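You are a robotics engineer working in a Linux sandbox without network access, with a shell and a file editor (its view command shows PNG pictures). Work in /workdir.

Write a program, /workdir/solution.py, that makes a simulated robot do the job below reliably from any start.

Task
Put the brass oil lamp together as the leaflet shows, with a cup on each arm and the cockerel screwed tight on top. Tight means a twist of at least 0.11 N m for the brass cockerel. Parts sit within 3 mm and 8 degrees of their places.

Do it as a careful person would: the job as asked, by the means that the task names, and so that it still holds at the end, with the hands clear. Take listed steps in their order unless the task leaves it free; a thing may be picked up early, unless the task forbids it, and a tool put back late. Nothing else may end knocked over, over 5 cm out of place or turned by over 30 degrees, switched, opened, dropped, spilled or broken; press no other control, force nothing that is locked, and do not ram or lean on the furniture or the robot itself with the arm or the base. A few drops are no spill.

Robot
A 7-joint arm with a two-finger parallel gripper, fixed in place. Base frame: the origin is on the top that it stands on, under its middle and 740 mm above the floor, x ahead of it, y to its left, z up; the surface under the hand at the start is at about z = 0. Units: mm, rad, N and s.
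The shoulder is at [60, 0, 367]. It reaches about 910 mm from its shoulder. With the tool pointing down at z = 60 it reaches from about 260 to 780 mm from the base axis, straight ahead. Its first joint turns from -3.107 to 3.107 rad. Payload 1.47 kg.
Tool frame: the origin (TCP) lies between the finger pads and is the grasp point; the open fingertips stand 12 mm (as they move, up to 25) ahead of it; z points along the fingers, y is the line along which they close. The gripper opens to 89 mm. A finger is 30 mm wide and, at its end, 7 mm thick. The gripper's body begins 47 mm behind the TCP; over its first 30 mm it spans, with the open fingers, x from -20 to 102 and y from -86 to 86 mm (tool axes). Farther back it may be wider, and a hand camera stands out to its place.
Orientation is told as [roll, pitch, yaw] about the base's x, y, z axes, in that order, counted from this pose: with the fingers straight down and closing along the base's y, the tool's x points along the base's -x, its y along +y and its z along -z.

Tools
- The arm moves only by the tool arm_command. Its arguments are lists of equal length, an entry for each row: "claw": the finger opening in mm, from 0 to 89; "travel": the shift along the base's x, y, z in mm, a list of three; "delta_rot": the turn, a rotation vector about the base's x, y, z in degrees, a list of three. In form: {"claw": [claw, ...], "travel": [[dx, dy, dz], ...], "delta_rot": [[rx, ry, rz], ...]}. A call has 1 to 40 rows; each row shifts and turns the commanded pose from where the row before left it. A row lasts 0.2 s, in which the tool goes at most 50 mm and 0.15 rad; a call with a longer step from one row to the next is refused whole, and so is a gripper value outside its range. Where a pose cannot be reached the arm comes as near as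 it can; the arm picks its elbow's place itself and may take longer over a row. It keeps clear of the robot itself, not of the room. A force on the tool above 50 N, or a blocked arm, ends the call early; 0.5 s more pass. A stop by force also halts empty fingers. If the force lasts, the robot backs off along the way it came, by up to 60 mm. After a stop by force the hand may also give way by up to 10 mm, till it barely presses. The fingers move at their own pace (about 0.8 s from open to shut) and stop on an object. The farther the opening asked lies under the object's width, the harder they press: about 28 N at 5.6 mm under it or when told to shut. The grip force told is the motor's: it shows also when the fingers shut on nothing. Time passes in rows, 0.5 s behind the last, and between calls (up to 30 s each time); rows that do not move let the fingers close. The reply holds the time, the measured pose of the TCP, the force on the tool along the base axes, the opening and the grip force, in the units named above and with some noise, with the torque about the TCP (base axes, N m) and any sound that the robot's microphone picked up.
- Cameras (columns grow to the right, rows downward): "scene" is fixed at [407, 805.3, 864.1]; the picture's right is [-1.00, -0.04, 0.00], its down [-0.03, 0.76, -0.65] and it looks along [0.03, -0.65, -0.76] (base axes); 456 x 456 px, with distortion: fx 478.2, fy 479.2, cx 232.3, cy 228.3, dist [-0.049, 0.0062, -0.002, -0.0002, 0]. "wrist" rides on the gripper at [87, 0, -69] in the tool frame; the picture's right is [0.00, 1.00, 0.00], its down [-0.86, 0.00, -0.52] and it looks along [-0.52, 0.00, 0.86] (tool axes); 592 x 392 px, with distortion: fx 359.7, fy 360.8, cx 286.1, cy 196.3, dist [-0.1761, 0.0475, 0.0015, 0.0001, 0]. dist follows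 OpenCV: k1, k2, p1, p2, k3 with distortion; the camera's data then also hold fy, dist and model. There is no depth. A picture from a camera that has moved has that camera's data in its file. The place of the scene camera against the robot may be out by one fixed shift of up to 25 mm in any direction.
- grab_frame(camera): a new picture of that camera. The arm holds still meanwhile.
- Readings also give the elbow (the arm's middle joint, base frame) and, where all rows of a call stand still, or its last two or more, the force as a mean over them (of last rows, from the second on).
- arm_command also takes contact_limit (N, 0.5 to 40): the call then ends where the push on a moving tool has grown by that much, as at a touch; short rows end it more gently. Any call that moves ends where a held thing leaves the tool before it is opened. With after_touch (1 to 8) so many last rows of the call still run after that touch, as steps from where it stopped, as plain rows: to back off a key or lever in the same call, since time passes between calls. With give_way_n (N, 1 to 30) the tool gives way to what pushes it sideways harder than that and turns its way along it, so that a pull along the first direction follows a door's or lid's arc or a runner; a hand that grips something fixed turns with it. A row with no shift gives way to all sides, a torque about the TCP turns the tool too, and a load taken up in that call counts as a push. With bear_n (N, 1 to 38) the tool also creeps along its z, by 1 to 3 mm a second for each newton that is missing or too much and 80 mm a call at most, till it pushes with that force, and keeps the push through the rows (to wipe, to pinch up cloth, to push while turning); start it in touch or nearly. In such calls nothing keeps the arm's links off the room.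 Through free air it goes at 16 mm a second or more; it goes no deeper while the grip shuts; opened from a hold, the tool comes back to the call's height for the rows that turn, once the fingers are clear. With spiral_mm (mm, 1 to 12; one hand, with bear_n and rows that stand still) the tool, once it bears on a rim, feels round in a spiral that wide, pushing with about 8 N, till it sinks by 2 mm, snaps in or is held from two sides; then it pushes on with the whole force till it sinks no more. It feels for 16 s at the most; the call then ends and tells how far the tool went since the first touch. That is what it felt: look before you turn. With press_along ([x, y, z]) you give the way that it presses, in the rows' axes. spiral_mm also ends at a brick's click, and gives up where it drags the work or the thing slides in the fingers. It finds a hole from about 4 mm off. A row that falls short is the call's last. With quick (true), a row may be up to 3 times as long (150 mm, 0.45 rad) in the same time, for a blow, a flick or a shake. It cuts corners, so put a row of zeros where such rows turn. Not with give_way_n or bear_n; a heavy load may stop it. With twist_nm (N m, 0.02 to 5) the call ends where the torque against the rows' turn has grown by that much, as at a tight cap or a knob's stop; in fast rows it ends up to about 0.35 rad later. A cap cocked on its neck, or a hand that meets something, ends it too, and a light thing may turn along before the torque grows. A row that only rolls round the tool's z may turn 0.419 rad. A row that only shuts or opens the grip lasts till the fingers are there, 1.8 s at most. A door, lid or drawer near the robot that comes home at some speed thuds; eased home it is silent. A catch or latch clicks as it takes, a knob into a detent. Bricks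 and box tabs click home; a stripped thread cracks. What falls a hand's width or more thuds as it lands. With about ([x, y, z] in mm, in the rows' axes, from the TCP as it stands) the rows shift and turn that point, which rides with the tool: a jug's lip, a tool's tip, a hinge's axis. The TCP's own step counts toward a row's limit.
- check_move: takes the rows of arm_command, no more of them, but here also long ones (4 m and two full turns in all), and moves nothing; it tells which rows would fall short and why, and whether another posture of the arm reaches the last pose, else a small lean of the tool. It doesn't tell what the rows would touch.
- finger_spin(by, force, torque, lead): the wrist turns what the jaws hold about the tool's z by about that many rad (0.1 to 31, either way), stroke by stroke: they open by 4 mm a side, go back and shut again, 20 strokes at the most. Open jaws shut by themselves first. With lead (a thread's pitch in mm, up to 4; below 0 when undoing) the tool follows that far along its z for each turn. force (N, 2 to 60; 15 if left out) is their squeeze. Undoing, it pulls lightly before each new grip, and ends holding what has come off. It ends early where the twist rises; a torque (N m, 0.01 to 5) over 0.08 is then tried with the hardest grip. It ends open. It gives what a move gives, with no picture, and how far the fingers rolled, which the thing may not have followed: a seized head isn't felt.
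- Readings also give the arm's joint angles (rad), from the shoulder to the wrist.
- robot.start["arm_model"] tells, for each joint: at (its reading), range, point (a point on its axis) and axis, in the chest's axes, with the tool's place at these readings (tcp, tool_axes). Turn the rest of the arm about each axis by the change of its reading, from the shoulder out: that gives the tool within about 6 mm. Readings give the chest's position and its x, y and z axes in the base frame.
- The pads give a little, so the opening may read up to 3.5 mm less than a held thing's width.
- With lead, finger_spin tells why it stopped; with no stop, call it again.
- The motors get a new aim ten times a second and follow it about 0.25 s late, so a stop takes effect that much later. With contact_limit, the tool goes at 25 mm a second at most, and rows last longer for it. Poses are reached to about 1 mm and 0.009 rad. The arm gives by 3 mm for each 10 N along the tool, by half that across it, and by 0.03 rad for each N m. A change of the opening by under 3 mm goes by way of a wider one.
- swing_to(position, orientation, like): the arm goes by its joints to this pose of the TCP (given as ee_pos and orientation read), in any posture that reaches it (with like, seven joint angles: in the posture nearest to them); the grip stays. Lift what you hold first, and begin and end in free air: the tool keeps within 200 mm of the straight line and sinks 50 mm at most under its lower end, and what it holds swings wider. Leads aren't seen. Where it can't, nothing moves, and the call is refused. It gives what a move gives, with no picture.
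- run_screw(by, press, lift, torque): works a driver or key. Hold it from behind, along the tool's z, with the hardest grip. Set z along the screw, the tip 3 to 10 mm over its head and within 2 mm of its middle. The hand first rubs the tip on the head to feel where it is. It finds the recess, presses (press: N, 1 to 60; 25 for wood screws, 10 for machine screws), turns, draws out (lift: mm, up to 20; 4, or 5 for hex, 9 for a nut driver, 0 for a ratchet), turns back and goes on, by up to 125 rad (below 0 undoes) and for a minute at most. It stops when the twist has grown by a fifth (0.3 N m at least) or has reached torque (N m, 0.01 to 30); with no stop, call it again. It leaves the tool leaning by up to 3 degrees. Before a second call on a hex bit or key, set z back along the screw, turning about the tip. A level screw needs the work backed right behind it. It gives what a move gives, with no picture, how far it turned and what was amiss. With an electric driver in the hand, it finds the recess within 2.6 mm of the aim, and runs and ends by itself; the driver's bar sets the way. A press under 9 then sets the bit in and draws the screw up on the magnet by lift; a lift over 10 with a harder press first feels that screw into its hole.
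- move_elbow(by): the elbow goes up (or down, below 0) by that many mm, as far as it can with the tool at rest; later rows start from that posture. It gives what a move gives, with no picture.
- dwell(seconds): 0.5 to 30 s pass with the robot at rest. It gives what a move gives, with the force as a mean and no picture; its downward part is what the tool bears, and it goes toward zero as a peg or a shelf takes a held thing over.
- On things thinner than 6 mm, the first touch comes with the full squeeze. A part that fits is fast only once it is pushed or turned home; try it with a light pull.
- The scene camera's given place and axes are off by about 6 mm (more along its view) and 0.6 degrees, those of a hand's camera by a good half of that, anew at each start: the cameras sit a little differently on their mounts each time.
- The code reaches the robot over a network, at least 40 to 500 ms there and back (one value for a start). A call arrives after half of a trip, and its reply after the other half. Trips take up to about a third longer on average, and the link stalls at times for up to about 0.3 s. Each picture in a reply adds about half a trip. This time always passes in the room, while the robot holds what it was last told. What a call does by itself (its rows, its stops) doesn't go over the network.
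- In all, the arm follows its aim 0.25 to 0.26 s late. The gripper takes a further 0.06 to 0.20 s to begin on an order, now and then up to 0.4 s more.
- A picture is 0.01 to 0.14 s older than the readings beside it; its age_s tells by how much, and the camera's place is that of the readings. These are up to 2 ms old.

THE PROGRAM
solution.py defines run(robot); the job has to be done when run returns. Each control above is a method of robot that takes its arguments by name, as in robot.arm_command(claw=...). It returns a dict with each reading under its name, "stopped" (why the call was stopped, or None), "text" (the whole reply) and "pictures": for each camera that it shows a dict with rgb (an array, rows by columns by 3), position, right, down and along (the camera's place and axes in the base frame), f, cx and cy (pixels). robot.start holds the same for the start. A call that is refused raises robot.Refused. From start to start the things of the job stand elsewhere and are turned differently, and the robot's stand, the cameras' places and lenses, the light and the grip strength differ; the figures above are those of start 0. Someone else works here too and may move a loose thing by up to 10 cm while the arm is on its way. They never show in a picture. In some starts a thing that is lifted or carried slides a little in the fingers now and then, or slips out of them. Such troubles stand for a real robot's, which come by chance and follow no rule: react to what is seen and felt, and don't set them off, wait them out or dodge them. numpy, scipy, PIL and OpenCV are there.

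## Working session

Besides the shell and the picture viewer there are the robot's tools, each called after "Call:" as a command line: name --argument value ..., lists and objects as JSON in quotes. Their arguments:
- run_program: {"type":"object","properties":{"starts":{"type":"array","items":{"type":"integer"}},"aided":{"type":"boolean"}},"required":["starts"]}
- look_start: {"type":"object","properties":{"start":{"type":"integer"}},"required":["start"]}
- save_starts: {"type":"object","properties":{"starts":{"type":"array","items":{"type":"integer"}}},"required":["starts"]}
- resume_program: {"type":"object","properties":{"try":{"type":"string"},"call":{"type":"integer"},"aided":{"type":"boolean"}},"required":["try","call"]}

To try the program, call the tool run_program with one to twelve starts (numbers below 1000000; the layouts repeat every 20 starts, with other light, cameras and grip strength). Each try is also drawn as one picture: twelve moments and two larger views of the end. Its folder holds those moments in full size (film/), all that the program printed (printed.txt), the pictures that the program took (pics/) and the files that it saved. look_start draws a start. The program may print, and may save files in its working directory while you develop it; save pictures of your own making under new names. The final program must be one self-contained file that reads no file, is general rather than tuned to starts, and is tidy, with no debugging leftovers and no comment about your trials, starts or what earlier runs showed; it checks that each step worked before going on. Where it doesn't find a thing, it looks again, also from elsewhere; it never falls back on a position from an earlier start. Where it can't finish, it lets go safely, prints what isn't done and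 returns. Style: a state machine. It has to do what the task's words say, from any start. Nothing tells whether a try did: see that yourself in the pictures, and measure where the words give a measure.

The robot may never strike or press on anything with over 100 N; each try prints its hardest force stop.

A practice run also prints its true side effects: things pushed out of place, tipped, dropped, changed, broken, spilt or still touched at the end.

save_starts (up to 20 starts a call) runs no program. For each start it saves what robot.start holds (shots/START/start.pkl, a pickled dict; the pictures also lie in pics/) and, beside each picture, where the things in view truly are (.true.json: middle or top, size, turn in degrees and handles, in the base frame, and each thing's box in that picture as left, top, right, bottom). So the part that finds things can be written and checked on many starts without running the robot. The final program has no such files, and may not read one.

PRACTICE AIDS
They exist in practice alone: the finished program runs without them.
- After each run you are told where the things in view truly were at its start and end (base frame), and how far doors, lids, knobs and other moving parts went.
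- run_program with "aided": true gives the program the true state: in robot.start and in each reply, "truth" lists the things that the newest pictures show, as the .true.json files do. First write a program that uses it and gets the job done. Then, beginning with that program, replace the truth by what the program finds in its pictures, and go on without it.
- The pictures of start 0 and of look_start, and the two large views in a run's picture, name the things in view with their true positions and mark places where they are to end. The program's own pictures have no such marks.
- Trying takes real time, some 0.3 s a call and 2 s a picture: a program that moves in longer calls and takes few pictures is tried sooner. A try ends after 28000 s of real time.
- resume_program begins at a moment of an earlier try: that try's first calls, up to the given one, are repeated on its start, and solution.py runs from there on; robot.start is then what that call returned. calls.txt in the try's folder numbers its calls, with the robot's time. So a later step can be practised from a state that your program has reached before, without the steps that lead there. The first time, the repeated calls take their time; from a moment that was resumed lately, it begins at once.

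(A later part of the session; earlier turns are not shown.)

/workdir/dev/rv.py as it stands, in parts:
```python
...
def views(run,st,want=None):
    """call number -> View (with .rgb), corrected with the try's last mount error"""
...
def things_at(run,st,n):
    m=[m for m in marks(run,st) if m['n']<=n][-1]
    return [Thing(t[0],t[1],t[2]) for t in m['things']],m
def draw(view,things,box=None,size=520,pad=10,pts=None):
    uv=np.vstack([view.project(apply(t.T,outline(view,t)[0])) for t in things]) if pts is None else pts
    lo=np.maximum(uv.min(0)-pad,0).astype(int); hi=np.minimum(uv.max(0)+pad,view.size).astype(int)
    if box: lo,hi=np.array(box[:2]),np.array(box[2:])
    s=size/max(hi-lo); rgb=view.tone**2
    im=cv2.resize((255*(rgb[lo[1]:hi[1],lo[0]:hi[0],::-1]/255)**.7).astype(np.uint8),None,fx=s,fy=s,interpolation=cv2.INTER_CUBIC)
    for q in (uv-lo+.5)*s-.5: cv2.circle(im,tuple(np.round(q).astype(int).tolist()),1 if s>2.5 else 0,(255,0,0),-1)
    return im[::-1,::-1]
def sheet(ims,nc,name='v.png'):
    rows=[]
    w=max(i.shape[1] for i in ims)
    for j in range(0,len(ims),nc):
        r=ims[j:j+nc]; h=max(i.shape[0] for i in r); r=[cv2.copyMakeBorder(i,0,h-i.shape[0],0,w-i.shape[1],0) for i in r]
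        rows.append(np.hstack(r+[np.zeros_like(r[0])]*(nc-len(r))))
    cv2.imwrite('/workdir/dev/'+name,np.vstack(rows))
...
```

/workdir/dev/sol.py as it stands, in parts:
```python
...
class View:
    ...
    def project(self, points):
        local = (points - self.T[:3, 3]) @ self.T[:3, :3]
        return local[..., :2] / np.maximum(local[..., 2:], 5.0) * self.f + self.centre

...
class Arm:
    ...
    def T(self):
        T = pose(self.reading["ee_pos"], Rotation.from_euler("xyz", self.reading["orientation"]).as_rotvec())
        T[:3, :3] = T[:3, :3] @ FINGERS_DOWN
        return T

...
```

```bash
cd /workdir; cat src/c_arm.py
```

```text
# ---------------------------------------------------------------- kinematics and room

class Chain:
    """The arm's kinematics, for many postures at once."""

    def __init__(self, start):
        model, chest = start["arm_model"], np.array(start["chest position"])
        self.zero, self.limits = np.array(model["at"]), np.array(model["range"])
        self.pivots, self.axes = np.array(model["point"]) + chest, np.array(model["axis"])
        self.axes /= norm(self.axes)[:, None]
        self.cross = np.array([np.cross(np.eye(3), axis) for axis in self.axes])
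        self.tool = pose(model["tcp"] + chest, Rotation.from_matrix(np.transpose(model["tool_axes"])).as_rotvec())
        self.shoulder = self.pivots[1]

    def forward(self, Q):
        """Tool poses, and a point and an axis of each joint."""
        turns = np.atleast_2d(Q) - self.zero
        R, t = np.tile(np.eye(3), (len(turns), 1, 1)), np.zeros((len(turns), 3))
        pivots, axes = [], []
        for angle, pivot, axis, K in zip(turns.T[:, :, None, None], self.pivots, self.axes, self.cross):
            pivots.append(R @ pivot + t)
            axes.append(R @ axis)
            R = R @ (np.eye(3) + np.sin(angle) * K + (1 - np.cos(angle)) * K @ K)
            t = pivots[-1] - R @ pivot
        T = np.tile(np.eye(4), (len(turns), 1, 1))
        T[:, :3, :3], T[:, :3, 3] = R, t
        return T @ self.tool, np.stack(pivots, 1), np.stack(axes, 1)

    @staticmethod
    def jacobian(T, pivots, axes):
        return np.concatenate([np.cross(axes, T[:, None, :3, 3] - pivots) / 300, axes], 2).transpose(0, 2, 1)

    def solve(self, goals, Q, ease=0):
        """Postures near Q for the tool poses, and which of them are good.
        For ease steps they also drift away from joint limits and towards a raised elbow."""
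        Q = np.array(Q, float)
        low, high = self.limits.T
        for step in range(ease + 10):
            T, pivots, axes = self.forward(Q)
            miss = np.c_[(goals[:, :3, 3] - T[:, :3, 3]) / 300, turn_between(T, goals)]
            J = self.jacobian(T, pivots, axes)
            solver = J.transpose(0, 2, 1) @ np.linalg.inv(J @ J.transpose(0, 2, 1) + 3e-4 * np.eye(6))
            wish = np.zeros_like(Q)
            if step < ease:
                wish += 1.5 * ((low + 0.55 - Q).clip(0) - (Q - high + 0.55).clip(0))
                wish[:, 2] -= 0.12 * Q[:, 2]
            change = wish + (solver @ (miss[..., None] - J @ wish[..., None]))[..., 0]
            Q = (Q + change / np.maximum(1, np.abs(change).max(1, keepdims=True) / 0.4)).clip(low + 0.06, high - 0.06)
        return Q, norm(miss) < 0.003

    def strain(self, Q):
        """How awkward postures are: near joint limits or a singularity, folded, or with the elbow aside."""
        T, pivots, axes = self.forward(Q)
        slack = np.minimum(Q - self.limits[:, 0], self.limits[:, 1] - Q)
        agility = np.linalg.svd(self.jacobian(T, pivots, axes), compute_uv=False)[:, -1]
        reach, elbow = (pivots[:, k, :2] - self.shoulder[:2] for k in (4, 3))
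        aside = np.abs(reach[:, 0] * elbow[:, 1] - reach[:, 1] * elbow[:, 0]) / np.maximum(norm(reach), 1)
        return (3 * ((1 - slack / 0.4).clip(0) ** 2).sum(1) + 5 * (1 - agility / 0.2).clip(0) ** 2
                + 4 * (Q[:, 5] - 2.0).clip(0) + aside / 300)


def robot_stand():
    """Points on the robot's own plate, base column and pole."""
    points = [grid(np.linspace(-130, 135, 14), np.linspace(-130, 205, 17), (70, 100))]
    for x, y, radius, top in ((60, 0, 72, 440), (-105, 175, 35, 900)):
        a, z = grid(np.arange(0, 6.2, 0.5), np.arange(100, top, 25)).T
        points.append(np.c_[x + radius * np.cos(a), y + radius * np.sin(a), z])
    return np.vstack(points)


class Room:
    """What the arm must keep clear of."""

    def __init__(self, chain):
        self.chain = chain
        self.things = []
        self.leaflet = None
        self.clutter = np.zeros((0, 3))
        self.fixed = robot_stand()
        self.fence = None
        self.floor = 0.0

    def furnish(self, clutter):
        """Adds the leaflet and clutter, and fences off the wall behind the leaflet and both ends of the work."""
        leaflet = self.leaflet
        self.clutter = np.unique(np.vstack([self.clutter, clutter]).round(), axis=0)
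        x, up = grid(np.linspace(-1, 1, 22) * (LEAFLET_WIDTH / 2 + 8), np.linspace(0, 1, 15)).T
        sheet = np.c_[x, up * LEAFLET_DEPTH - 6, up * LEAFLET_HEIGHT + 4]
        self.fixed = np.vstack([robot_stand(), apply(leaflet, sheet), self.clutter])
        along = [apply(inverse(leaflet), t.position)[0] + side for t in self.things for side in (-140, 140)]
        along += [apply(inverse(leaflet), (0, 0, 0))[0] + side for side in (-200, 200)]
        along += [-LEAFLET_WIDTH / 2, LEAFLET_WIDTH / 2]
        self.fence = (min(along), max(along), LEAFLET_DEPTH + 45)

    def points(self, skip=()):
        return np.vstack([self.fixed] + [apply(t.T, SKINS[t.kind]) for t in self.things
                                         if t.where != "hand" and t not in skip])

    def gaps(self, Q, opening, points, load=None):
        """For each posture, the room to spare round the fingers, the hand, the arm and a load (thing, grip)."""
        fingers, body = finger_boxes(opening), body_boxes(opening)
        boxes = np.vstack([fingers, body])
        margins = np.r_[np.full(len(fingers), 2.0), np.full(len(body), 7.0)]
        centres, halves, corners = boxes.mean(1), np.ptp(boxes, axis=1) / 2, box_corners(boxes)
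        radii = np.array([90.0, 65, 65, 65, 65, 65, 90])
        for T, pivots, axes in zip(*self.chain.forward(Q)):
            local = (points - T[:3, 3]) @ T[:3, :3]
            near = local[(np.abs(local - (15, 0, -135)) < (150, 140, 215)).all(1)]
            hand = apply(T, corners)
            balls = np.vstack([pivots[3], pivots[4] - np.outer(np.arange(250, 0, -50), axes[4]), pivots[4]])
            gap = [45.0, (hand[..., 2].min(1) - margins).min() - self.floor,
                   (norm(points[:, None] - balls[1:]) - radii[1:]).min(), (balls[:, 2] - radii).min()]
            if len(near):
                gap.append((norm((np.abs(near[:, None] - centres) - halves).clip(0)) - margins).min())
            if load:
                thing, grip = load
                own = apply(inverse(T @ grip), points)
                outside = np.c_[norm(own[:, :2]) - thing.radius, np.abs(own[:, 2] - thing.height / 2) - thing.height / 2]
                gap.append(norm(outside.clip(0)).min() - 2)
            if self.fence:
                x, y, _ = apply(inverse(self.leaflet), np.vstack([hand.reshape(-1, 3), balls])).T
                size = np.r_[np.zeros(len(x) - len(radii)), radii - 15]
                gap.append(np.min([x - self.fence[0], self.fence[1] - x, self.fence[2] - y] - size) + 10)
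            yield min(gap)

    def is_clear(self, Q, opening, points, spare, load=None):
        return all(gap >= spare for gap in self.gaps(Q, opening, points, load))


# ---------------------------------------------------------------- moving

class Arm:
    """Plans and makes moves, and keeps the newest readings."""

    CAMERA = np.array([86.7, 0.0, -69.3])
    SPARE = 14.0

    def __init__(self, robot):
        self.robot, self.reading = robot, robot.start
        self.chain = Chain(robot.start)
        self.room = Room(self.chain)
        self.claw = 89.0
        self.load = None
        picture = robot.start["pictures"]["wrist"]
        self.offset = picture["position"] - apply(self.T, self.CAMERA)
        self.mount = inverse(self.T) @ View(picture, offset=self.offset).stated

    @property
    def T(self):
        T = pose(self.reading["ee_pos"], Rotation.from_euler("xyz", self.reading["orientation"]).as_rotvec())
        T[:3, :3] = T[:3, :3] @ FINGERS_DOWN
        return T

    @property
    def q(self):
        return np.array(self.reading["joint angles"])

    @property
    def opening(self):
        return self.reading["width"]

    def call(self, name, **arguments):
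        """Runs a control of the robot and returns why it stopped early, if it did."""
        try:
            self.reading = getattr(self.robot, name)(**arguments)
        except self.robot.Refused as refusal:
            raise Trouble(f"{name} was refused: {refusal}") from None
        if self.load and self.claw == 0 and self.opening < 4:
            raise Slipped()
        return self.reading["stopped"]

    def rows(self, shift=(0, 0, 0), turn=(0, 0, 0), count=1, rest=0):
        """The rows of an even move, followed by some that stand still."""
        still = [[0.0, 0.0, 0.0]] * rest
        return dict(claw=[float(self.claw)] * (count + rest),
                    travel=[(np.array(shift) / count).tolist()] * count + still,
                    delta_rot=[(np.degrees(turn) / count).tolist()] * count + still)

    def rows_to(self, T, pace, rest=0):
        shift, turn = T[:3, 3] - self.T[:3, 3], turn_between(self.T, T)
        count = int(max(min(norm(shift) / pace, 38), norm(turn) / 0.1)) + 1
        return self.rows(shift, turn, count, rest)

    def line(self, T, pace=25.0, rest=0, **options):
        """Moves straight to a pose, at pace mm a row."""
        return self.call("arm_command", **self.rows_to(T, pace, rest), **options)

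    def can_follow(self, T):
        return "would fall short" not in self.robot.check_move(**self.rows_to(T, 25.0))

    def grip(self, claw):
        self.claw = float(np.clip(claw, 0, 89))
        self.call("arm_command", **self.rows())

    def swing(self, T, like):
        angles = Rotation.from_matrix(T[:3, :3] @ FINGERS_DOWN).as_euler("xyz")
        stopped = self.call("swing_to", position=T[:3, 3].tolist(), orientation=angles.tolist(), like=like.tolist())
        if stopped:
            raise Trouble(f"a swing was stopped: {stopped}")

    def settle(self, T, within):
        """Brings the tool exactly to a pose close by."""
        aim = T.copy()
        for attempt in range(3):
            miss = T[:3, 3] - self.T[:3, 3]
            if norm(miss[:2]) < within and abs(miss[2]) < 1.5 and norm(turn_between(self.T, T)) < 0.008:
                return
            if attempt:
                aim[:3, 3] += 0.5 * miss
            self.swing(aim, self.q)

    def picture(self):
        view = View(self.robot.grab_frame(camera="wrist")["pictures"]["wrist"], self.T, self.opening, self.offset)
        view.tool = view.stated @ inverse(self.mount)
        return view

    def postures(self, paths, costs, opening, skip=(), load=None):
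        """Yields (cost, number of the path, posture at its start), best first, for paths that can be followed.
        A path is a pose in free air and the pose that is reached from it along a straight line."""
        starts, ends = (np.array(poses) for poses in zip(*paths))
        seeds = np.array([[-a, -0.1, a, 2.1, 0, 1.0, roll] for a in (0, 0.9, -0.9) for roll in (-2, 0, 2)])
        which = np.repeat(np.arange(len(paths)), len(seeds))
        Q = np.tile(seeds, (len(paths), 1))
        Q[:, 0] += bearing((ends[which, :3, 3] - 200 * ends[which, :3, 2] - self.chain.shoulder).T)
        Q, good = self.chain.solve(ends[which], Q, ease=30)
        good[np.setdiff1d(np.arange(len(Q)), np.unique(np.c_[which, np.round(Q / 0.3)], axis=0,
                                                       return_index=True)[1])] = False
        which, track = which[good], [Q[good]]
        if not len(which):
            return
        good = np.ones(len(which), bool)
        steps = int(norm(ends[:, :3, 3] - starts[:, :3, 3]).max() / 20) + 1
        for share in np.linspace(0, 1, steps + 1)[1:]:
            Q, reached = self.chain.solve(ends[which] + share * (starts[which] - ends[which]), track[-1])
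            good &= reached & (np.abs(Q - track[-1]).max(1) < 0.3)
            track.append(Q)
        total = (np.array(costs)[which] + np.max([self.chain.strain(Q) for Q in track], 0)
                 + 0.12 * norm((track[-1] - self.q) * [1, 1, 1, 1, 1, 1, 0.5]))
        track = np.stack(track, 1)
        near, everything = self.room.points(skip), self.room.points()
        for k in np.argsort(total):
            if good[k] and total[k] < 9 and self.room.is_clear(track[k], opening, near, 0) and self.room.is_clear(
                    track[k, -1], opening, everything, self.SPARE + 2, load):
                yield total[k], which[k], track[k, -1]

    def route(self, goal):
        """Postures that lead clear of everything to a goal, with a load kept about level."""
        ends = self.chain.forward([self.q, goal])[0]
        points = self.room.points()
        spare = min(self.SPARE, *(g - 1 for g in self.room.gaps([self.q], self.opening, points, self.load)))

        def direct(a, b):
            Q = np.linspace(a, b, int(np.abs(b - a).max() / 0.04) + 3)
            T = self.chain.forward(Q)[0]
            places, tips = T[:, :3, 3], T[:, 2, :3]
            return (norm(places - np.linspace(places[0], places[-1], len(Q))).max() < 110
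                    and places[:, 2].min() > min(places[[0, -1], 2]) - 25
                    and (not self.load or norm(tips - np.linspace(tips[0], tips[-1], len(Q))).max() < 0.25)
                    and self.room.is_clear(Q, self.opening, points, spare, self.load))

        if direct(self.q, goal):
            return [goal]
        count = int(np.abs(goal - self.q).max() / 0.25) + 3
        between = np.linspace(self.q, goal, count)
        headings = [heading_of(T) for T in self.chain.forward(between)[0]]
        polar = np.linspace(*[(norm(d[:2]), bearing(d), T[2, 3], tilt_of(T))
                              for T in ends for d in [T[:3, 3] - self.chain.shoulder]], count)
        bulge = np.sin(np.linspace(0, np.pi, count))
        for height, out in itertools.product((0, 170, 250, 320, 400), (0, 90, -90)):
            poses = [tool_pose((*(self.chain.shoulder[:2] + (r + out * b) * np.array([np.cos(a), np.sin(a)])),
                                max(z, height)), heading, tilt)
                     for (r, a, z, tilt), heading, b in zip(polar, headings, bulge)]
            Q, good = self.chain.solve(np.array(poses), between)
            stations = [self.q, *Q[good], goal]
            way, at = [], 0
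            while at is not None and at < len(stations) - 1:
                ahead = sorted({min(at + k, len(stations) - 1) for k in (1, 2, 4, 8, 16)}, reverse=True)
                at = next((k for k in ahead if direct(stations[at], stations[k])), None)
                way.append(at)
            if at is not None:
                return [stations[k] for k in way]
        return None

    def travel(self, options):
        """Goes to the first of some (tag, pose, posture) that there is a way to, and returns its tag."""
        for tag, T, goal in itertools.islice(options, 8):
            way = self.route(goal)
            if way is None:
                continue
            try:
                for q in way[:-1]:
                    self.swing(self.chain.forward(q)[0][0], q)
                self.swing(T, goal)
            except Trouble:
                if self.reading["stopped"]:
                    raise
                continue
            if norm(self.T[:3, 3] - T[:3, 3]) < 6:
                return tag
        raise NoWay("no clear way")

    def aim_at(self, target, distance, headings, tilts, wish=None):
        """Takes the camera to look at a point, from the handiest of the given sides."""
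        poses, costs = [], []
        for (rank, tilt), heading in itertools.product(enumerate(tilts), headings):
            T = tool_pose((0, 0, 0), heading, tilt)
            poses.append(pose(target - apply(T @ self.mount, (0, -0.1 * distance, distance))) @ T)
            costs.append(0.5 * rank + (wish(heading) if wish else 0))
        found = self.postures([(T, T) for T in poses], costs, self.opening, load=self.load)
        self.travel((None, poses[k], q) for _, k, q in found)
```

```bash
cd /workdir; cat src/d_job.py
```

```text
# ---------------------------------------------------------------- the job

# How far a part may be from where it is thought to be, as shifts and turns in its own axes.
ON_TABLE = np.array([10.0, 10.0, 0.2, 0.002, 0.002, 0.2])
ON_LAMP = np.array([1.0, 1.0, 2.0, 0.01, 0.01, 0.1])
ALL_ROUND = deg(np.arange(0, 360, 15))

# A hold: the tool's tilt, and the point of the pads' end (tool x) that lies on the part's axis at a height.
# Parts that go far down the rod are held aslant, so that the rod passes the hand.
Hold = namedtuple("Hold", "tilt x height headings")
HOLDS = {
    "pan": [Hold(deg(t), 10, 10, ALL_ROUND) for t in (40, 38)],
    "column": [Hold(deg(t), 8, 48, ALL_ROUND) for t in (40, 37)],
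    "branch": [Hold(deg(35), 16.2, 11.3, ARM_ANGLES), Hold(deg(-35), -16.2, 11.3, ARM_ANGLES + np.pi),
               Hold(deg(35), 5.2, 17, ARM_ANGLES + np.pi), Hold(deg(-35), -5.2, 17, ARM_ANGLES)],
    "bead": [Hold(deg(t), t / 5, 7, ALL_ROUND) for t in (15, 0, 30, -15, -30, -45)],
    "cockerel": [Hold(0.0, 0, 3, deg([0, 180]))],
    "cup": [Hold(deg(t), t / 5, 20, ALL_ROUND) for t in (15, 0, 30, -15, -30, 40, -45, -55)],
}
WIDTH = {"pan": 26.0, "column": 28.0, "branch": 27.4, "bead": 33.8, "cockerel": 29.6, "cup": 46.0}
SLACK = 20.0
HOVER = 24.0

State = Enum("State", "SURVEY SEARCH CALIBRATE CHOOSE MEASURE PICK CARRY LOWER SCREW RELEASE VERIFY "
                      "RECOVER PUT_DOWN GIVE_UP FINISH")


def grip_of(kind, hold):
    """The pose of a part in the tool frame."""
    T = tool_pose((0, 0, 0), 0.0, hold.tilt)
    T[:3, 3] = hold.height * UP - apply(T, (hold.x, 0, fingertip(WIDTH[kind])))
    return inverse(T) @ spin(hold.headings[0])


def depth_of(kind):
    """How far a part goes down its rod or peg."""
    return PEG_TOP - PEG_FOOT if kind == "cup" else ROD_TOP - SEAT[kind]


class Job:
    """The state machine: each state is the method of its name, and returns the next state."""

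    def __init__(self, robot):
        self.robot = robot
        self.arm, self.eye = Arm(robot), Eye()
        self.room = self.arm.room
        self.things = self.room.things
        self.foot = None
        self.part = self.seat = self.home = self.first_grip = None
        self.centre = self.lost_at = None
        self.views = []
        self.troubles = 0

    def run(self, state=State.SURVEY):
        while state is not State.FINISH:
            checkpoint(self, state)  #dbg
            dbg(state.name, self.part.kind if self.part else "", self.arm.reading["clock"])  #dbg
            try:
                state = getattr(self, state.name.lower())()
            except Slipped:
                print(f"The {self.part.kind} slipped from the fingers.")
                dbg("SLIPPED", self.arm.T[:3, 3])  #dbg
                self.part.T = self.arm.T @ self.arm.load[1]
                state = self.lose(self.part)
            except Trouble as trouble:
                print(f"{state.name}: {trouble}")
                dbg("TROUBLE", trouble)  #dbg
                self.troubles += 1
                state = State.RECOVER if self.troubles < 3 else State.FINISH

    # ------------------------------------------------------------ looking

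    def seated(self):
        return [t for t in self.things if t.where == "lamp"]

    def loose(self):
        return [t for t in self.things if t.where == "table" and t is not self.foot]

    def missing(self):
        return list((Counter(PARTS) - Counter(t.kind for t in self.things)).elements())

    def lamp(self):
        """The foot with all that is on it, as one thing."""
        on_foot = [apply(inverse(self.foot.T) @ t.T, p) for t in self.seated() for p in t.pieces]
        return Thing("foot", self.foot.T, pieces=SHAPES["foot"] + on_foot)

    def look(self):
        return self.eye.correct(self.arm.picture())

    def look_round(self, target, distance, tilts, count=2):
        """Pictures of a point from sides that lie across each other."""
        used, views = [], []
        for _ in range(count):
            self.arm.aim_at(target, distance, ALL_ROUND, deg(tilts),
                            lambda h: sum(3 * np.cos(h - u) ** 2 + 0.5 * np.cos(h - u) for u in used) / max(len(used), 1))
            used.append(heading_of(self.arm.T))
            views.append(self.look())
        return views

    def unknown(self, view, known=()):
        """The pixels in which no new part is to be looked for."""
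        return self.eye.blocked(view, known) | view.fingers(14) | view.mask([leaflet_sheet(self.room.leaflet, 5)])

    def work_centre(self):
        """The middle of the brass on the table, as the first pictures show it."""
        places = []
        for picture in self.robot.start["pictures"].values():
            view = View(picture)
            plain = (view.brass < 0.2).astype(np.float32)
            wood = cv2.blur(view.red * plain, (31, 31)) > 0.15 * cv2.blur(plain, (31, 31))
            places += [p for p, _ in brass_spots(view, ~wood)]
        centre = np.median(places, 0) if len(places) > 2 else self.arm.T[:3, 3]
        return np.r_[centre[:2] * np.clip(norm(centre[:2]), 380, 520) / norm(centre[:2]), 0]

    def identify(self, views):
        """Adds those missing parts whose outlines the views show."""
        models = [self.lamp() if kind == "foot" and self.foot else Thing(kind, np.eye(4))
                  for kind in dict.fromkeys(self.missing())]
        for match, thing in guess_parts(views, [self.unknown(v, self.things) for v in views], models):
            if thing.kind in self.missing() and all(norm(thing.position - t.position) > 0.5 * (thing.radius + t.radius)
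                                                    for t in self.things):
                share, length = copy(self.eye).fit([thing], views, ON_TABLE, self.things, calibrate=not self.eye.calibrated)
                dbg("  guess", thing.kind, thing.position, match, share, length)  #dbg
                if share[0] > 0.55 and length[0] > 70:
                    self.add(Thing(thing.kind, stood(thing.T)))
        if self.things and not self.eye.calibrated:
            self.eye.fit(self.things, self.views, ON_TABLE, calibrate=True)
        clutter = find_clutter(views, [self.unknown(v, self.things) for v in views], self.centre)
        self.room.furnish(clutter)

    def add(self, thing):
        if thing.kind == "foot":
            for part in self.seated():
                part.T = pose(thing.position - self.foot.position) @ part.T
            self.foot = thing
        self.things.append(thing)

    def lose(self, thing):
        """Forgets a thing that is not where it was, and the loose things near it, which it may have pushed."""
        print(f"The {thing.kind} is not where it was; looking for it.")
        self.lost_at = thing.position * [1, 1, 0]
        near = [t for t in self.loose() if norm(t.position - self.lost_at) < 120 + thing.radius]
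        self.things[:] = [t for t in self.things if t is not thing and t not in near]
        self.part = self.arm.load = None
        return State.SEARCH

    def rise(self, height):
        """Takes the open hand straight up, as far as that goes, until all of it is above a height."""
        arm = self.arm
        lowest = apply(arm.T, box_corners(np.vstack([finger_boxes(89), body_boxes(89)])))[..., 2].min()
        if lowest < height:
            arm.line(raised(arm.T, height - lowest), pace=30)
        if arm.claw < 89:
            arm.grip(89)

    # ------------------------------------------------------------ states: finding the parts

    def survey(self):
        """Looks all round from high above the work, for the leaflet and the parts."""
        arm = self.arm
        self.centre = self.work_centre()
        self.rise(400)
        self.views = []
        for turn in deg(np.arange(30, 360, 60)):
            T = tool_pose(self.centre + 430 * UP, bearing(self.centre - arm.chain.shoulder) + turn, deg(-5))
            arm.travel((None, T, q) for _, _, q in arm.postures([(T, T)], [0], arm.opening))
            self.views.append(self.look())
        self.room.leaflet, match = find_leaflet(self.views, self.centre)
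        dbg("leaflet", self.room.leaflet[:2, 3], match)  #dbg
        self.identify(self.views)
        return State.SEARCH if self.missing() else State.CALIBRATE

    def search(self):
        """Looks for what is missing: where it was lost, then along the table."""
        places = [] if self.lost_at is None else [self.lost_at]
        places += [self.centre + x * self.room.leaflet[:3, 0] for x in (280, -280, 0, 520, -520)]
        self.lost_at = None
        for place in places:
            self.room.floor = 265.0 if "foot" in self.missing() else 80.0
            self.rise(self.room.floor + 25)
            try:
                views = self.look_round(place, 300 + 0.6 * self.room.floor, (-10, 5, -25, 20), 3)
            except NoWay:
                continue
            self.views += views
            self.identify(views)
            if not self.missing():
                self.room.floor = 0.0
                return State.CHOOSE if self.eye.calibrated else State.CALIBRATE
        raise Trouble(f"not found: {', '.join(self.missing())}")

    def calibrate(self):
        """Measures the foot from four sides, and with it the camera's error on its mount."""
        used = []
        for height, distance, tilts in ((60, 290, (20, 10, 0)), (110, 270, (35, 25, 10)), (50, 270, (-5, 5, 15)),
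                                        (120, 260, (30, 20, 10))):
            self.arm.aim_at(self.foot.position + height * UP, distance, ALL_ROUND, deg(tilts),
                            lambda h: sum(2.5 * max(0, 1 - abs(wrap(h - u)) / 1.7) for u in used))
            used.append(heading_of(self.arm.T))
            self.views.append(self.look())
        for reach in (5, 2):
            self.eye.fit(self.things, self.views, ON_TABLE, reach=reach, calibrate=True)
            self.eye.calibrated = True
            for thing in self.things:
                thing.T = stood(thing.T)
        dbg(self.eye.error * [1, 1, 1, 57, 57, 57], "; ".join(f"{t.kind} {t.position[:2]}" for t in self.things))  #dbg
        if not self.eye.sees(self.foot, self.views[-1], self.loose()):
            self.eye.calibrated, self.views = False, []
            return self.lose(self.foot)
        return State.CHOOSE

    # ------------------------------------------------------------ states: one part after the other

    def choose(self):
        """Takes the leaflet's next step."""
        waiting = sorted(self.loose(), key=lambda t: PARTS.index(t.kind))
        self.part = waiting[0] if waiting else None
        return State.MEASURE if waiting else State.FINISH

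    def measure(self):
        part = self.part
        self.views = self.look_round(part.middle, 170 + 1.5 * part.radius, (5, -10, 20, -25))
        share, _ = self.eye.fit([part], self.views, ON_TABLE, self.things)
        dbg(share, part.position)  #dbg
        part.T = stood(part.T)
        return State.PICK if share[0] > 0.55 else self.lose(part)

    def seats(self, kind):
        """The free places on the lamp for a part of this kind."""
        if kind != "cup":
            return [self.foot.position + SEAT[kind] * UP]
        branch = next(t for t in self.things if t.kind == "branch")
        pegs = [apply(branch.T @ spin(a), (PEG_RADIUS, 0, PEG_FOOT)) for a in ARM_ANGLES]
        return [p for p in pegs if all(norm(t.position - p) > 25 for t in self.seated())]

    def placings(self, part, grip):
        """Yields (seat, tool pose over it, posture) for the ways to put a part so held on the lamp."""
        seats = [pose(seat) @ spin(a) for seat in self.seats(part.kind) for a in ALL_ROUND]
        paths = [(raised(end, depth_of(part.kind) + HOVER), end) for S in seats for end in [S @ inverse(grip)]]
        skip = [t for t in self.things if t is part or t.kind == "branch" and part.kind == "cup"]
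        for _, k, q in self.arm.postures(paths, np.zeros(len(paths)), WIDTH[part.kind] + SLACK, skip, (part, grip)):
            if part.kind != "cockerel" or -2.5 < q[6] < -0.7:
                yield seats[k], paths[k][0], q

    def pickings(self, part):
        """Yields ((grip, tool pose at the part), tool pose over it, posture) for the ways to take a part."""
        for hold in HOLDS[part.kind]:
            grip = grip_of(part.kind, hold)
            if next(self.placings(part, grip), None):
                ends = [part.T @ spin(a - hold.headings[0]) @ inverse(grip) for a in hold.headings]
                paths = [(raised(end, part.height + 35 - hold.height), end) for end in ends]
                found = self.arm.postures(paths, np.zeros(len(paths)), WIDTH[part.kind] + SLACK, [part])
                for _, k, q in itertools.islice(found, 3):
                    yield (grip, ends[k]), paths[k][0], q

    def pick(self):
        arm, part = self.arm, self.part
        grip, end = arm.travel(self.pickings(part))
        hover = arm.T
        part.T = end @ grip
        others = [t for t in self.things if t is not part]
        self.views.append(self.look())
        if not self.eye.sees(part, self.views[-1], others):
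            return self.lose(part)
        self.eye.fit([part], self.views, ON_TABLE, others, reach=2)
        dbg(part.position, "tilt", np.degrees(tilt_of(end)), "heading", np.degrees(heading_of(end)))  #dbg
        part.T = stood(part.T)
        end = part.T @ inverse(grip)
        arm.grip(WIDTH[part.kind] + SLACK)
        stopped = arm.line(end, pace=5, rest=1, contact_limit=5)
        dbg(stopped, arm.T[:3, 3] - end[:3, 3])  #dbg
        if norm(arm.T[:3, 3] - end[:3, 3]) > 3 or not self.eye.sees(part, self.look(), others, within=6):
            arm.line(hover, pace=10)
            return self.lose(part)
        arm.grip(0)
        dbg("width", arm.opening, arm.reading["grip_force"], arm.reading["ft_force"])  #dbg
        if abs(arm.opening + 1 - WIDTH[part.kind]) > 3:
            arm.grip(WIDTH[part.kind] + SLACK)
            arm.line(hover, pace=10)
            return self.lose(part)
        view = self.look()
        grip = inverse(view.tool) @ part.T
        grip[1, 3] = 0.0
        self.home, part.T, part.where, arm.load = part.T, view.tool @ grip, "hand", (part, grip)
        self.first_grip = grip, Likeness(part, view)
        arm.line(hover, pace=12)
        self.follow_load()
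        return State.CARRY

    def follow_load(self):
        """Takes a picture and measures in it how far the part has slid in the fingers."""
        view, (grip, likeness) = self.look(), self.first_grip
        slide, match = likeness.slide(view)
        d = inverse(grip) @ slide @ grip  #dbg
        dbg("in hand", self.arm.opening, d[:3, 3], np.degrees(lean(d)).round(1), round(match, 2))  #dbg
        self.arm.load = self.part, slide @ grip
        self.part.T = view.tool @ slide @ grip
        return view

    def carry(self):
        self.seat = self.arm.travel(self.placings(*self.arm.load))
        dbg("over", self.seat[:3, 3], self.arm.opening, np.degrees(heading_of(self.arm.T)))  #dbg
        view = self.follow_load()
        self.eye.sees(self.lamp(), view, self.loose() + [self.part])
        return State.LOWER

    def lower(self):
        arm, (part, grip) = self.arm, self.arm.load
        end, depth = self.seat @ inverse(grip), depth_of(part.kind)
        arm.line(raised(end, depth + 5), pace=5, contact_limit=5)
        arm.settle(raised(end, depth + 5), within=0.6)
        dbg("at tip", arm.T[:3, 3] - end[:3, 3], arm.reading["ft_force"])  #dbg
        stalls = 0
        while stalls < 3:
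            height = arm.T[2, 3] - end[2, 3]
            if height > depth - 4:
                aim, pace, limit = depth - 7, 2, 4
            elif height > 8:
                aim, pace, limit = max(height - 40, 5), 5, 7
            else:
                aim, pace, limit = -5, 1.5, 5
            stopped = arm.line(raised(end, aim), pace, rest=1, contact_limit=limit)
            dbg(stopped and stopped[:18], arm.T[:3, 3] - end[:3, 3], arm.reading["ft_force"], arm.reading["ft_torque"])  #dbg
            stalls += height - (arm.T[2, 3] - end[2, 3]) < 1
            if stopped and (arm.T[2, 3] - end[2, 3] < 2 or part.kind == "cockerel"):
                break
        self.look()
        if part.kind == "cockerel":
            return State.SCREW
        if arm.T[2, 3] - end[2, 3] > 4:
            return State.FINISH
        return State.RELEASE

    def screw(self):
        arm, (part, grip) = self.arm, self.arm.load
        end = self.seat @ inverse(grip)
        for stroke in range(30):
            start = arm.T
            stopped = arm.call("arm_command", **arm.rows(turn=-np.pi * UP, count=16, rest=1), bear_n=5, twist_nm=0.16)
            turned = -turn_between(start, arm.T)[2] % (2 * np.pi)
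            dbg(stopped, arm.T[:3, 3] - end[:3, 3], turned, arm.reading["ft_force"], arm.reading["ft_torque"], arm.q[6], arm.reading["clock"])  #dbg
            if stopped:
                dbg(arm.reading["text"])  #dbg
                break
            arm.grip(66)
            back = raised(end, arm.T[2, 3] - end[2, 3])
            self.look()
            arm.swing(back, arm.q - np.pi * np.eye(7)[6])
            arm.settle(back, within=0.5)
            arm.grip(0)
            dbg("regrip", arm.opening, arm.T[:3, 3] - end[:3, 3], arm.reading["ft_force"], arm.reading["ft_torque"])  #dbg
        arm.call("dwell", seconds=1)
        dbg(arm.reading["ft_force"], arm.reading["ft_torque"])  #dbg
        self.seat = arm.T @ grip
        return State.RELEASE

    def release(self):
        arm, (part, grip) = self.arm, self.arm.load
        part.T, part.where, arm.load = self.seat, "lamp", None
        arm.grip(WIDTH[part.kind] + SLACK)
        arm.line(raised(arm.T, max(depth_of(part.kind), part.height) + 30), pace=10)
        arm.grip(89)
        return State.VERIFY

    def verify(self):
        self.views = self.look_round(self.foot.position + 120 * UP, 260, (30, 20, 10))
        before = self.foot.position.copy()
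        result = self.eye.fit([self.foot], self.views, ON_TABLE, self.things, reach=4)
        dbg("foot", result, self.foot.position, self.foot.position - before)  #dbg
        self.foot.T = stood(self.foot.T)
        for thing in self.seated():
            thing.T = pose(self.foot.position - before) @ thing.T
        for thing in self.seated():
            if thing is self.part or thing.kind == "branch":
                was = thing.T
                result = self.eye.fit([thing], self.views, ON_LAMP, self.things, reach=4)
                dbg(thing.kind, result, thing.position - self.foot.position, np.degrees(turn_between(was, thing.T)))  #dbg
        return State.CHOOSE

    def recover(self):
        return State.FINISH


def run(robot):
    Job(robot).run()
```

```bash
cd /workdir; for f in dev/recorder.py dev/resume.py dev/replay.py dev/rv.py dev/pics.py dev/truth.py dev/fake.py; do echo "### $f"; cat $f; done; ls runs/009_start3 runs/009_start3/film; cat runs/009_start3/log.txt | tail -30
```

```text
### dev/recorder.py


class _Rec:
    def __init__(self, robot):
        import pickle
        self._r, self.start, self.Refused = robot, robot.start, robot.Refused
        self._f, self._p, self.n = open("rec.pkl", "wb"), pickle, 0
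        pickle.dump(("start", {}, dict(robot.start)), self._f)

    def __getattr__(self, name):
        def call(**k):
            self.n += 1
            try:
                out = getattr(self._r, name)(**k)
            except self.Refused as e:
                self._p.dump((name, k, str(e)), self._f); self._f.flush()
                raise
            self._p.dump((name, k, dict(out)), self._f); self._f.flush()
            return out
        return call


def dbg(*a):
    print(f"[{_robot.n}]", *a, file=_log, flush=True)


def checkpoint(job, state):
    import pickle
    keep = dict(state=state.name, n=_robot.n, things=[(t.kind, t.T, t.where) for t in job.things],
                part=None if job.part not in job.things else job.things.index(job.part),
                error=job.eye.error, calibrated=job.eye.calibrated, leaflet=job.room.leaflet, fixed=job.room.fixed, fence=job.room.fence,
                claw=job.arm.claw, grip=job.arm.load[1] if job.arm.load else None,
                start={k: v for k, v in _robot.start.items()} if not _robot.n else None,
                extra={k: v for k, v in vars(job).items() if k in ("seat", "home", "centre", "lost_at")}, first=job.first_grip and (job.first_grip[0], vars(job.first_grip[1])))
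    pickle.dump(keep, _marks); _marks.flush()


RESUME = None


def run(robot):
    global _robot, _log, _marks
    np.set_printoptions(precision=2, suppress=True, linewidth=200)
    _log, _marks = open("log.txt", "w"), open("marks.pkl", "wb")
    _robot = _Rec(robot)
    if RESUME is None:
        return Job(_robot).run()
    import pickle, base64
    first, k = pickle.loads(base64.b64decode(RESUME))
    now = dict(robot.start)
    first["pictures"]["wrist"]["rgb"] = np.zeros((392, 592, 3), np.uint8)
    _robot.start = first
    job = Job(_robot)
    job.arm.reading = now
    if "ee_pos" not in now:
        job.arm.call("dwell", seconds=0.5)
    for kind, T, where in k["things"]:
        job.things.append(Thing(kind, T, where))
        if kind == "foot":
            job.foot = job.things[-1]
    job.part = None if k["part"] is None else job.things[k["part"]]
    job.eye.error, job.eye.calibrated = k["error"], k["calibrated"]
    job.room.leaflet, job.room.fixed, job.room.fence = k["leaflet"], k["fixed"], k["fence"]
    job.arm.claw = k["claw"]
    job.arm.load = None if k["grip"] is None else (job.part, k["grip"])
    vars(job).update(k["extra"])
    if k["first"]:
        job.first_grip = k["first"][0], Likeness.__new__(Likeness)
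        vars(job.first_grip[1]).update(k["first"][1])
    job.run(State[k["state"]])
### dev/resume.py
# resume.py run start n: builds solution.py so that it takes up the state machine at the mark made after call n
import sys,pickle,base64,subprocess
from replay import folder
d=folder(sys.argv[1],sys.argv[2]); f=open(d+'/marks.pkl','rb'); M=[]
while True:
    try: M.append(pickle.load(f))
    except EOFError: break
if len(sys.argv)<4: print([(m['n'],m['state']) for m in M]); sys.exit()
k=[m for m in M if m['n']==int(sys.argv[3])][int(sys.argv[4]) if len(sys.argv)>4 else 0]
first=pickle.load(open(f'/workdir/dev/first_{sys.argv[2]}.pkl','rb')) if M[0]['start'] is None else M[0]['start']
if 'rgb' in first['pictures']['wrist'] and M[0]['start'] is not None: pass
first=dict(first); first['pictures']={'wrist':{a:b for a,b in first['pictures']['wrist'].items() if a!='rgb'}}; k['start']=None
subprocess.run('/workdir/dev/build.sh')
s=open('/workdir/solution.py').read().replace('RESUME = None','RESUME = '+repr(base64.b64encode(pickle.dumps((first,k)))))
open('/workdir/solution.py','w').write(s); print(k['state'])
### dev/replay.py
import pickle,glob
def folder(run,start=None):
    return glob.glob(f'/workdir/runs/{int(run):03d}_*'+('' if start is None else f'start{start}'))[0]
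def load(run,start=None):
    out=[]; f=open(folder(run,start)+'/rec.pkl','rb')
    while True:
        try: out.append(pickle.load(f))
        except Exception: return out
class End(BaseException): pass
class Replay:
    class Refused(Exception): pass
    def __init__(s,run,start=None): s.L=load(run,start); s.start=s.L[0][2]; s.i=0
    def __getattr__(s,name):
        def call(**k):
            s.i+=1
            if s.i>=len(s.L) or s.L[s.i][0]!=name: raise End(f'{s.i} {name}')
            if isinstance(s.L[s.i][2],str): raise s.Refused(s.L[s.i][2])
            return s.L[s.i][2]
        return call
### dev/rv.py
# helpers for offline work on recorded tries
import pickle,cv2,numpy as np,sol
from sol import *
from replay import load,folder
np.set_printoptions(precision=2,suppress=True,linewidth=170)
sol.dbg=print; sol.checkpoint=lambda *a:None
def marks(run,st):
    f=open(folder(run,st)+'/marks.pkl','rb'); M=[]
    while True:
        try: M.append(pickle.load(f))
        except EOFError: return M
def views(run,st,want=None):
    """call number -> View (with .rgb), corrected with the try's last mount error"""
    L=load(run,st); R=type('R',(),{'start':L[0][2]}); A=Arm(R); eye=Eye(); V={}
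    try: eye.error=marks(run,st)[-1]['error']; eye.calibrated=True
    except FileNotFoundError: pass
    for i,(n,k,r) in enumerate(L):
        if n=='grab_frame':
            if want is None or i in want:
                R.grab_frame=lambda camera:r; V[i]=eye.correct(A.picture())
        elif isinstance(r,dict) and 'ee_pos' in r: A.reading=r
    return V,eye
def things_at(run,st,n):
    m=[m for m in marks(run,st) if m['n']<=n][-1]
    return [Thing(t[0],t[1],t[2]) for t in m['things']],m
def draw(view,things,box=None,size=520,pad=10,pts=None):
    uv=np.vstack([view.project(apply(t.T,outline(view,t)[0])) for t in things]) if pts is None else pts
    lo=np.maximum(uv.min(0)-pad,0).astype(int); hi=np.minimum(uv.max(0)+pad,view.size).astype(int)
    if box: lo,hi=np.array(box[:2]),np.array(box[2:])
    s=size/max(hi-lo); rgb=view.tone**2
    im=cv2.resize((255*(rgb[lo[1]:hi[1],lo[0]:hi[0],::-1]/255)**.7).astype(np.uint8),None,fx=s,fy=s,interpolation=cv2.INTER_CUBIC)
    for q in (uv-lo+.5)*s-.5: cv2.circle(im,tuple(np.round(q).astype(int).tolist()),1 if s>2.5 else 0,(255,0,0),-1)
    return im[::-1,::-1]
def sheet(ims,nc,name='v.png'):
    rows=[]
    w=max(i.shape[1] for i in ims)
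    for j in range(0,len(ims),nc):
        r=ims[j:j+nc]; h=max(i.shape[0] for i in r); r=[cv2.copyMakeBorder(i,0,h-i.shape[0],0,w-i.shape[1],0) for i in r]
        rows.append(np.hstack(r+[np.zeros_like(r[0])]*(nc-len(r))))
    cv2.imwrite('/workdir/dev/'+name,np.vstack(rows))
def job_at(run,st,n,robot=None):
    """a Job in the state of the last mark up to call n"""
    L=load(run,st); th,m=things_at(run,st,n)
    j=Job(robot or type('R',(),{'start':L[0][2]})); j.things[:]=th; j.foot=[t for t in th if t.kind=='foot'][0]
    j.part=None if m['part'] is None else th[m['part']]; j.eye.error=m['error']; j.eye.calibrated=True
    j.room.leaflet,j.room.fixed,j.room.fence=m['leaflet'],m['fixed'],m['fence']; vars(j).update(m['extra']); j.arm.claw=m['claw']
    j.arm.load=None if m['grip'] is None else (j.part,m['grip'])
    j.arm.reading=[r for _,_,r in L[:n+1] if isinstance(r,dict) and 'ee_pos' in r][-1]
    return j
### dev/pics.py
# pics.py run start 'indices' columns scale [crop]: montage of a try's pictures (wrist ones turned upright)
import sys,glob,cv2,numpy as np
from replay import folder
d=folder(sys.argv[1],sys.argv[2]); files=sorted(glob.glob(d+'/pics/*.png'))
sel=eval(sys.argv[3]); nc=int(sys.argv[4]); sc=float(sys.argv[5]); crop=eval(sys.argv[6]) if len(sys.argv)>6 else None
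files=[f for f in files if int(f.split('/')[-1].split('_')[0]) in sel]
ims=[]
for f in files:
    im=cv2.imread(f)
    if 'wrist' in f: im=im[::-1,::-1]
    if crop: im=im[crop[1]:crop[3],crop[0]:crop[2]]
    im=cv2.resize((255*(im/255.)**.75).astype(np.uint8),None,fx=sc,fy=sc,interpolation=cv2.INTER_CUBIC if sc>1 else cv2.INTER_AREA)
    cv2.putText(im,f.split('/')[-1][:-4],(5,15),0,0.5,(0,255,255),1); ims.append(im)
h=max(i.shape[0] for i in ims); w=max(i.shape[1] for i in ims)
ims=[cv2.copyMakeBorder(i,0,h-i.shape[0],0,w-i.shape[1],0) for i in ims]
while len(ims)%nc: ims.append(np.zeros_like(ims[0]))
cv2.imwrite('/workdir/dev/v.png',np.vstack([np.hstack(ims[j:j+nc]) for j in range(0,len(ims),nc)]))
### dev/truth.py
import json,numpy as np
def things(i):
    out={}
    for cam in ('scene','wrist'):
        try:
            for t in json.load(open(f'/workdir/shots/{i%20}/pics/000_{cam}.true.json'))['things']: out[(t['name'],tuple(t['centre']))]=t
        except FileNotFoundError: pass
    return list(out.values())
### dev/fake.py
# kinematic stand-in for planning tests: moves instantly, always returns the start picture
import pickle,numpy as np, sol
from scipy.spatial.transform import Rotation as Rot
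class Fake:
    class Refused(Exception): pass
    def __init__(s,i):
        s.start=pickle.load(open(f'/workdir/shots/{i}/start.pkl','rb')); s.r=dict(s.start); s.ch=sol.Chain(s.start); s.n=0
    def set(s,T,q):
        q,ok=s.ch.solve(T[None],[q]); s.n+=1
        s.r=dict(s.r,ee_pos=T[:3,3].tolist(),orientation=Rot.from_matrix(T[:3,:3]@sol.FINGERS_DOWN).as_euler('xyz').tolist(),stopped=None); s.r['joint angles']=q[0].tolist(); return s.r
    def T(s,p,o):
        T=sol.pose(p,Rot.from_euler('xyz',o).as_rotvec()); T[:3,:3]=T[:3,:3]@sol.FINGERS_DOWN; return T
    def swing_to(s,position,orientation,like): return s.set(s.T(position,orientation),like)
    def arm_command(s,claw,travel,delta_rot,**k):
        for t,w in zip(travel,delta_rot):
            T=s.T(s.r['ee_pos'],s.r['orientation']); T[:3,3]+=t; T[:3,:3]=Rot.from_rotvec(w,degrees=True).as_matrix()@T[:3,:3]; s.set(T,s.r['joint angles']); s.n-=1
        s.r['width']=claw[-1]; s.n+=1; return s.r
    def check_move(s,**k): return {}
    def grab_frame(s,camera): return s.start
runs/009_start3:
calls.txt
film
film.png
log.txt
marks.pkl
pics
printed.txt
rec.pkl
solution.py

runs/009_start3/film:
00_0s.png
01_36s.png
02_70s.png
03_87s.png
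04_116s.png
05_150s.png
06_192s.png
07_241s.png
08_300s.png
09_358s.png
10_443s.png
11_543s.png
[254] None [ 1.03  2.37 -1.7 ] 3.134347042685006 [1.6, 4.8, 5.0] [0.17, -0.02, 0.03] 0.993 491.9
[261] regrip 28.8 [ 0.53  0.57 -1.4 ] [-0.1, -0.7, -0.7] [0.0, -0.03, -0.01]
[262] None [ 0.93  1.57 -2.  ] 3.1373510192468044 [-1.1, 4.1, 4.7] [0.05, -0.04, 0.01] 0.993 507.2
[266] regrip 28.9 [ 0.63  0.37 -2.3 ] [2.0, 0.1, 0.3] [-0.03, 0.03, -0.02]
[267] stopped in row 3: the torque grew by the amount asked; the commanded pose is now the measured one [ 0.33  0.27 -2.4 ] 0.2780000000000001 [-0.2, 0.0, 0.3] [-0.02, 0.04, -0.06] -2.08 517.0
[267] clock: 517.0
ee_pos: [299.5, -337.2, 224.8]
orientation: [0.002, 0.082, -2.112]
ft_force: [-0.2, 0.0, 0.3]
ft_torque: [-0.02, 0.04, -0.06]
width: 28.9
grip_force: 27.7
joint angles: [-0.668, -0.014, -0.316, 2.368, 0.096, 0.822, -2.08]
elbow: [86.8, -41.1, 661.7]
joints allow a turn about the tool's z of: [5.061, -0.873]
chest position: [-0.0, 0.2, 367.1]
chest axes: [[1.0, 0.0, 0.0], [0.0, 1.0, 0.0], [0.0, 0.0, 1.0]]
stopped in row 3: the torque grew by the amount asked; the commanded pose is now the measured one
[268] [-0.9, -1.2, 0.5] [-0.04, -0.07, 0.0]
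[268] RELEASE cockerel 518.7
[271] VERIFY cockerel 524.3
[275] foot (array([0.66]), array([139.])) [ 299.89 -335.71   -0.21] [ 0.08 -0.51 -0.21]
[275] cockerel (array([0.78]), array([384.])) [  0.03  -0.8  189.98] [-0.84 -1.01 -3.68]
[275] branch (array([0.92]), array([511.])) [  0.25   0.06 127.67] [-0.02 -0.02  0.04]
[275] CHOOSE cockerel 530.1
[275] MEASURE cup 530.1
[280] [0.93] [ 110.85 -147.4    -0.26]
[280] PICK cup 542.5
[280] TROUBLE no clear way
[280] RECOVER cup 542.5
```

View /workdir/start0/pics/000_scene.png

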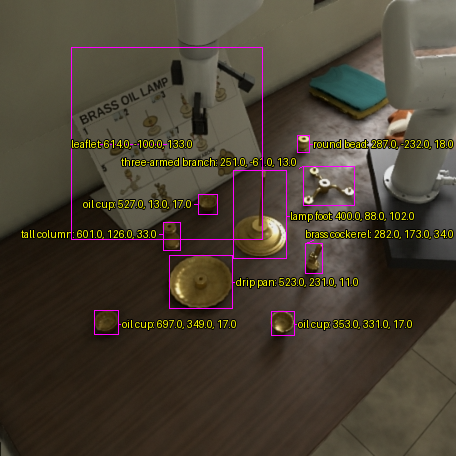

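```bash
cd /workdir/dev; cat > t1.py <<'EOF'
from rv import *
V,eye=views(9,3)
print(list(V))
th,m=things_at(9,3,280)
for t in th: print(t.kind,t.position,t.where)
ims=[]
ks=list(V)
box=np.array([(x,y,z) for x in(-130,135) for y in(-130,205) for z in (0,70)],float)
for k in ks[-2:]+ks[:6]:
    v=V[k]
    pts=[]
    for a in box:
        for b in box:
            if (a!=b).sum()==1: pts.append(np.linspace(a,b,60))
    P=np.vstack(pts); P=P[((P-v.T[:3,3])@v.T[:3,2])>20]
    ims.append(draw(v,th,box=(0,0,*v.size),size=700,pts=v.project(P)))
sheet(ims[:2]+ims[2:8],2)
EOF
python3 t1.py
```

```text
[3, 5, 7, 9, 11, 13, 15, 19, 22, 24, 26, 28, 30, 33, 35, 40, 42, 44, 46, 48, 50, 53, 55, 57, 60, 68, 73, 75, 77, 79, 81, 84, 86, 88, 91, 100, 105, 107, 109, 111, 113, 116, 118, 120, 123, 131, 136, 138, 140, 142, 144, 147, 149, 151, 154, 160, 165, 167, 169, 171, 173, 176, 178, 180, 182, 188, 191, 198, 206, 214, 219, 225, 230, 238, 243, 250, 256, 264, 273, 275, 278, 280]
foot [ 299.89 -335.71    0.  ] table
column [ 299.88 -336.8    61.68] lamp
bead [ 300.54 -336.82  154.09] lamp
cockerel [ 299.92 -336.51  189.98] lamp
cup [ 110.85 -147.4     0.  ] table
cup [ 232.45 -480.13    0.  ] table
branch [ 300.14 -335.65  127.67] lamp
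pan [ 300.   -335.65   42.12] lamp
cup [214.59  -2.68   0.  ] table
```

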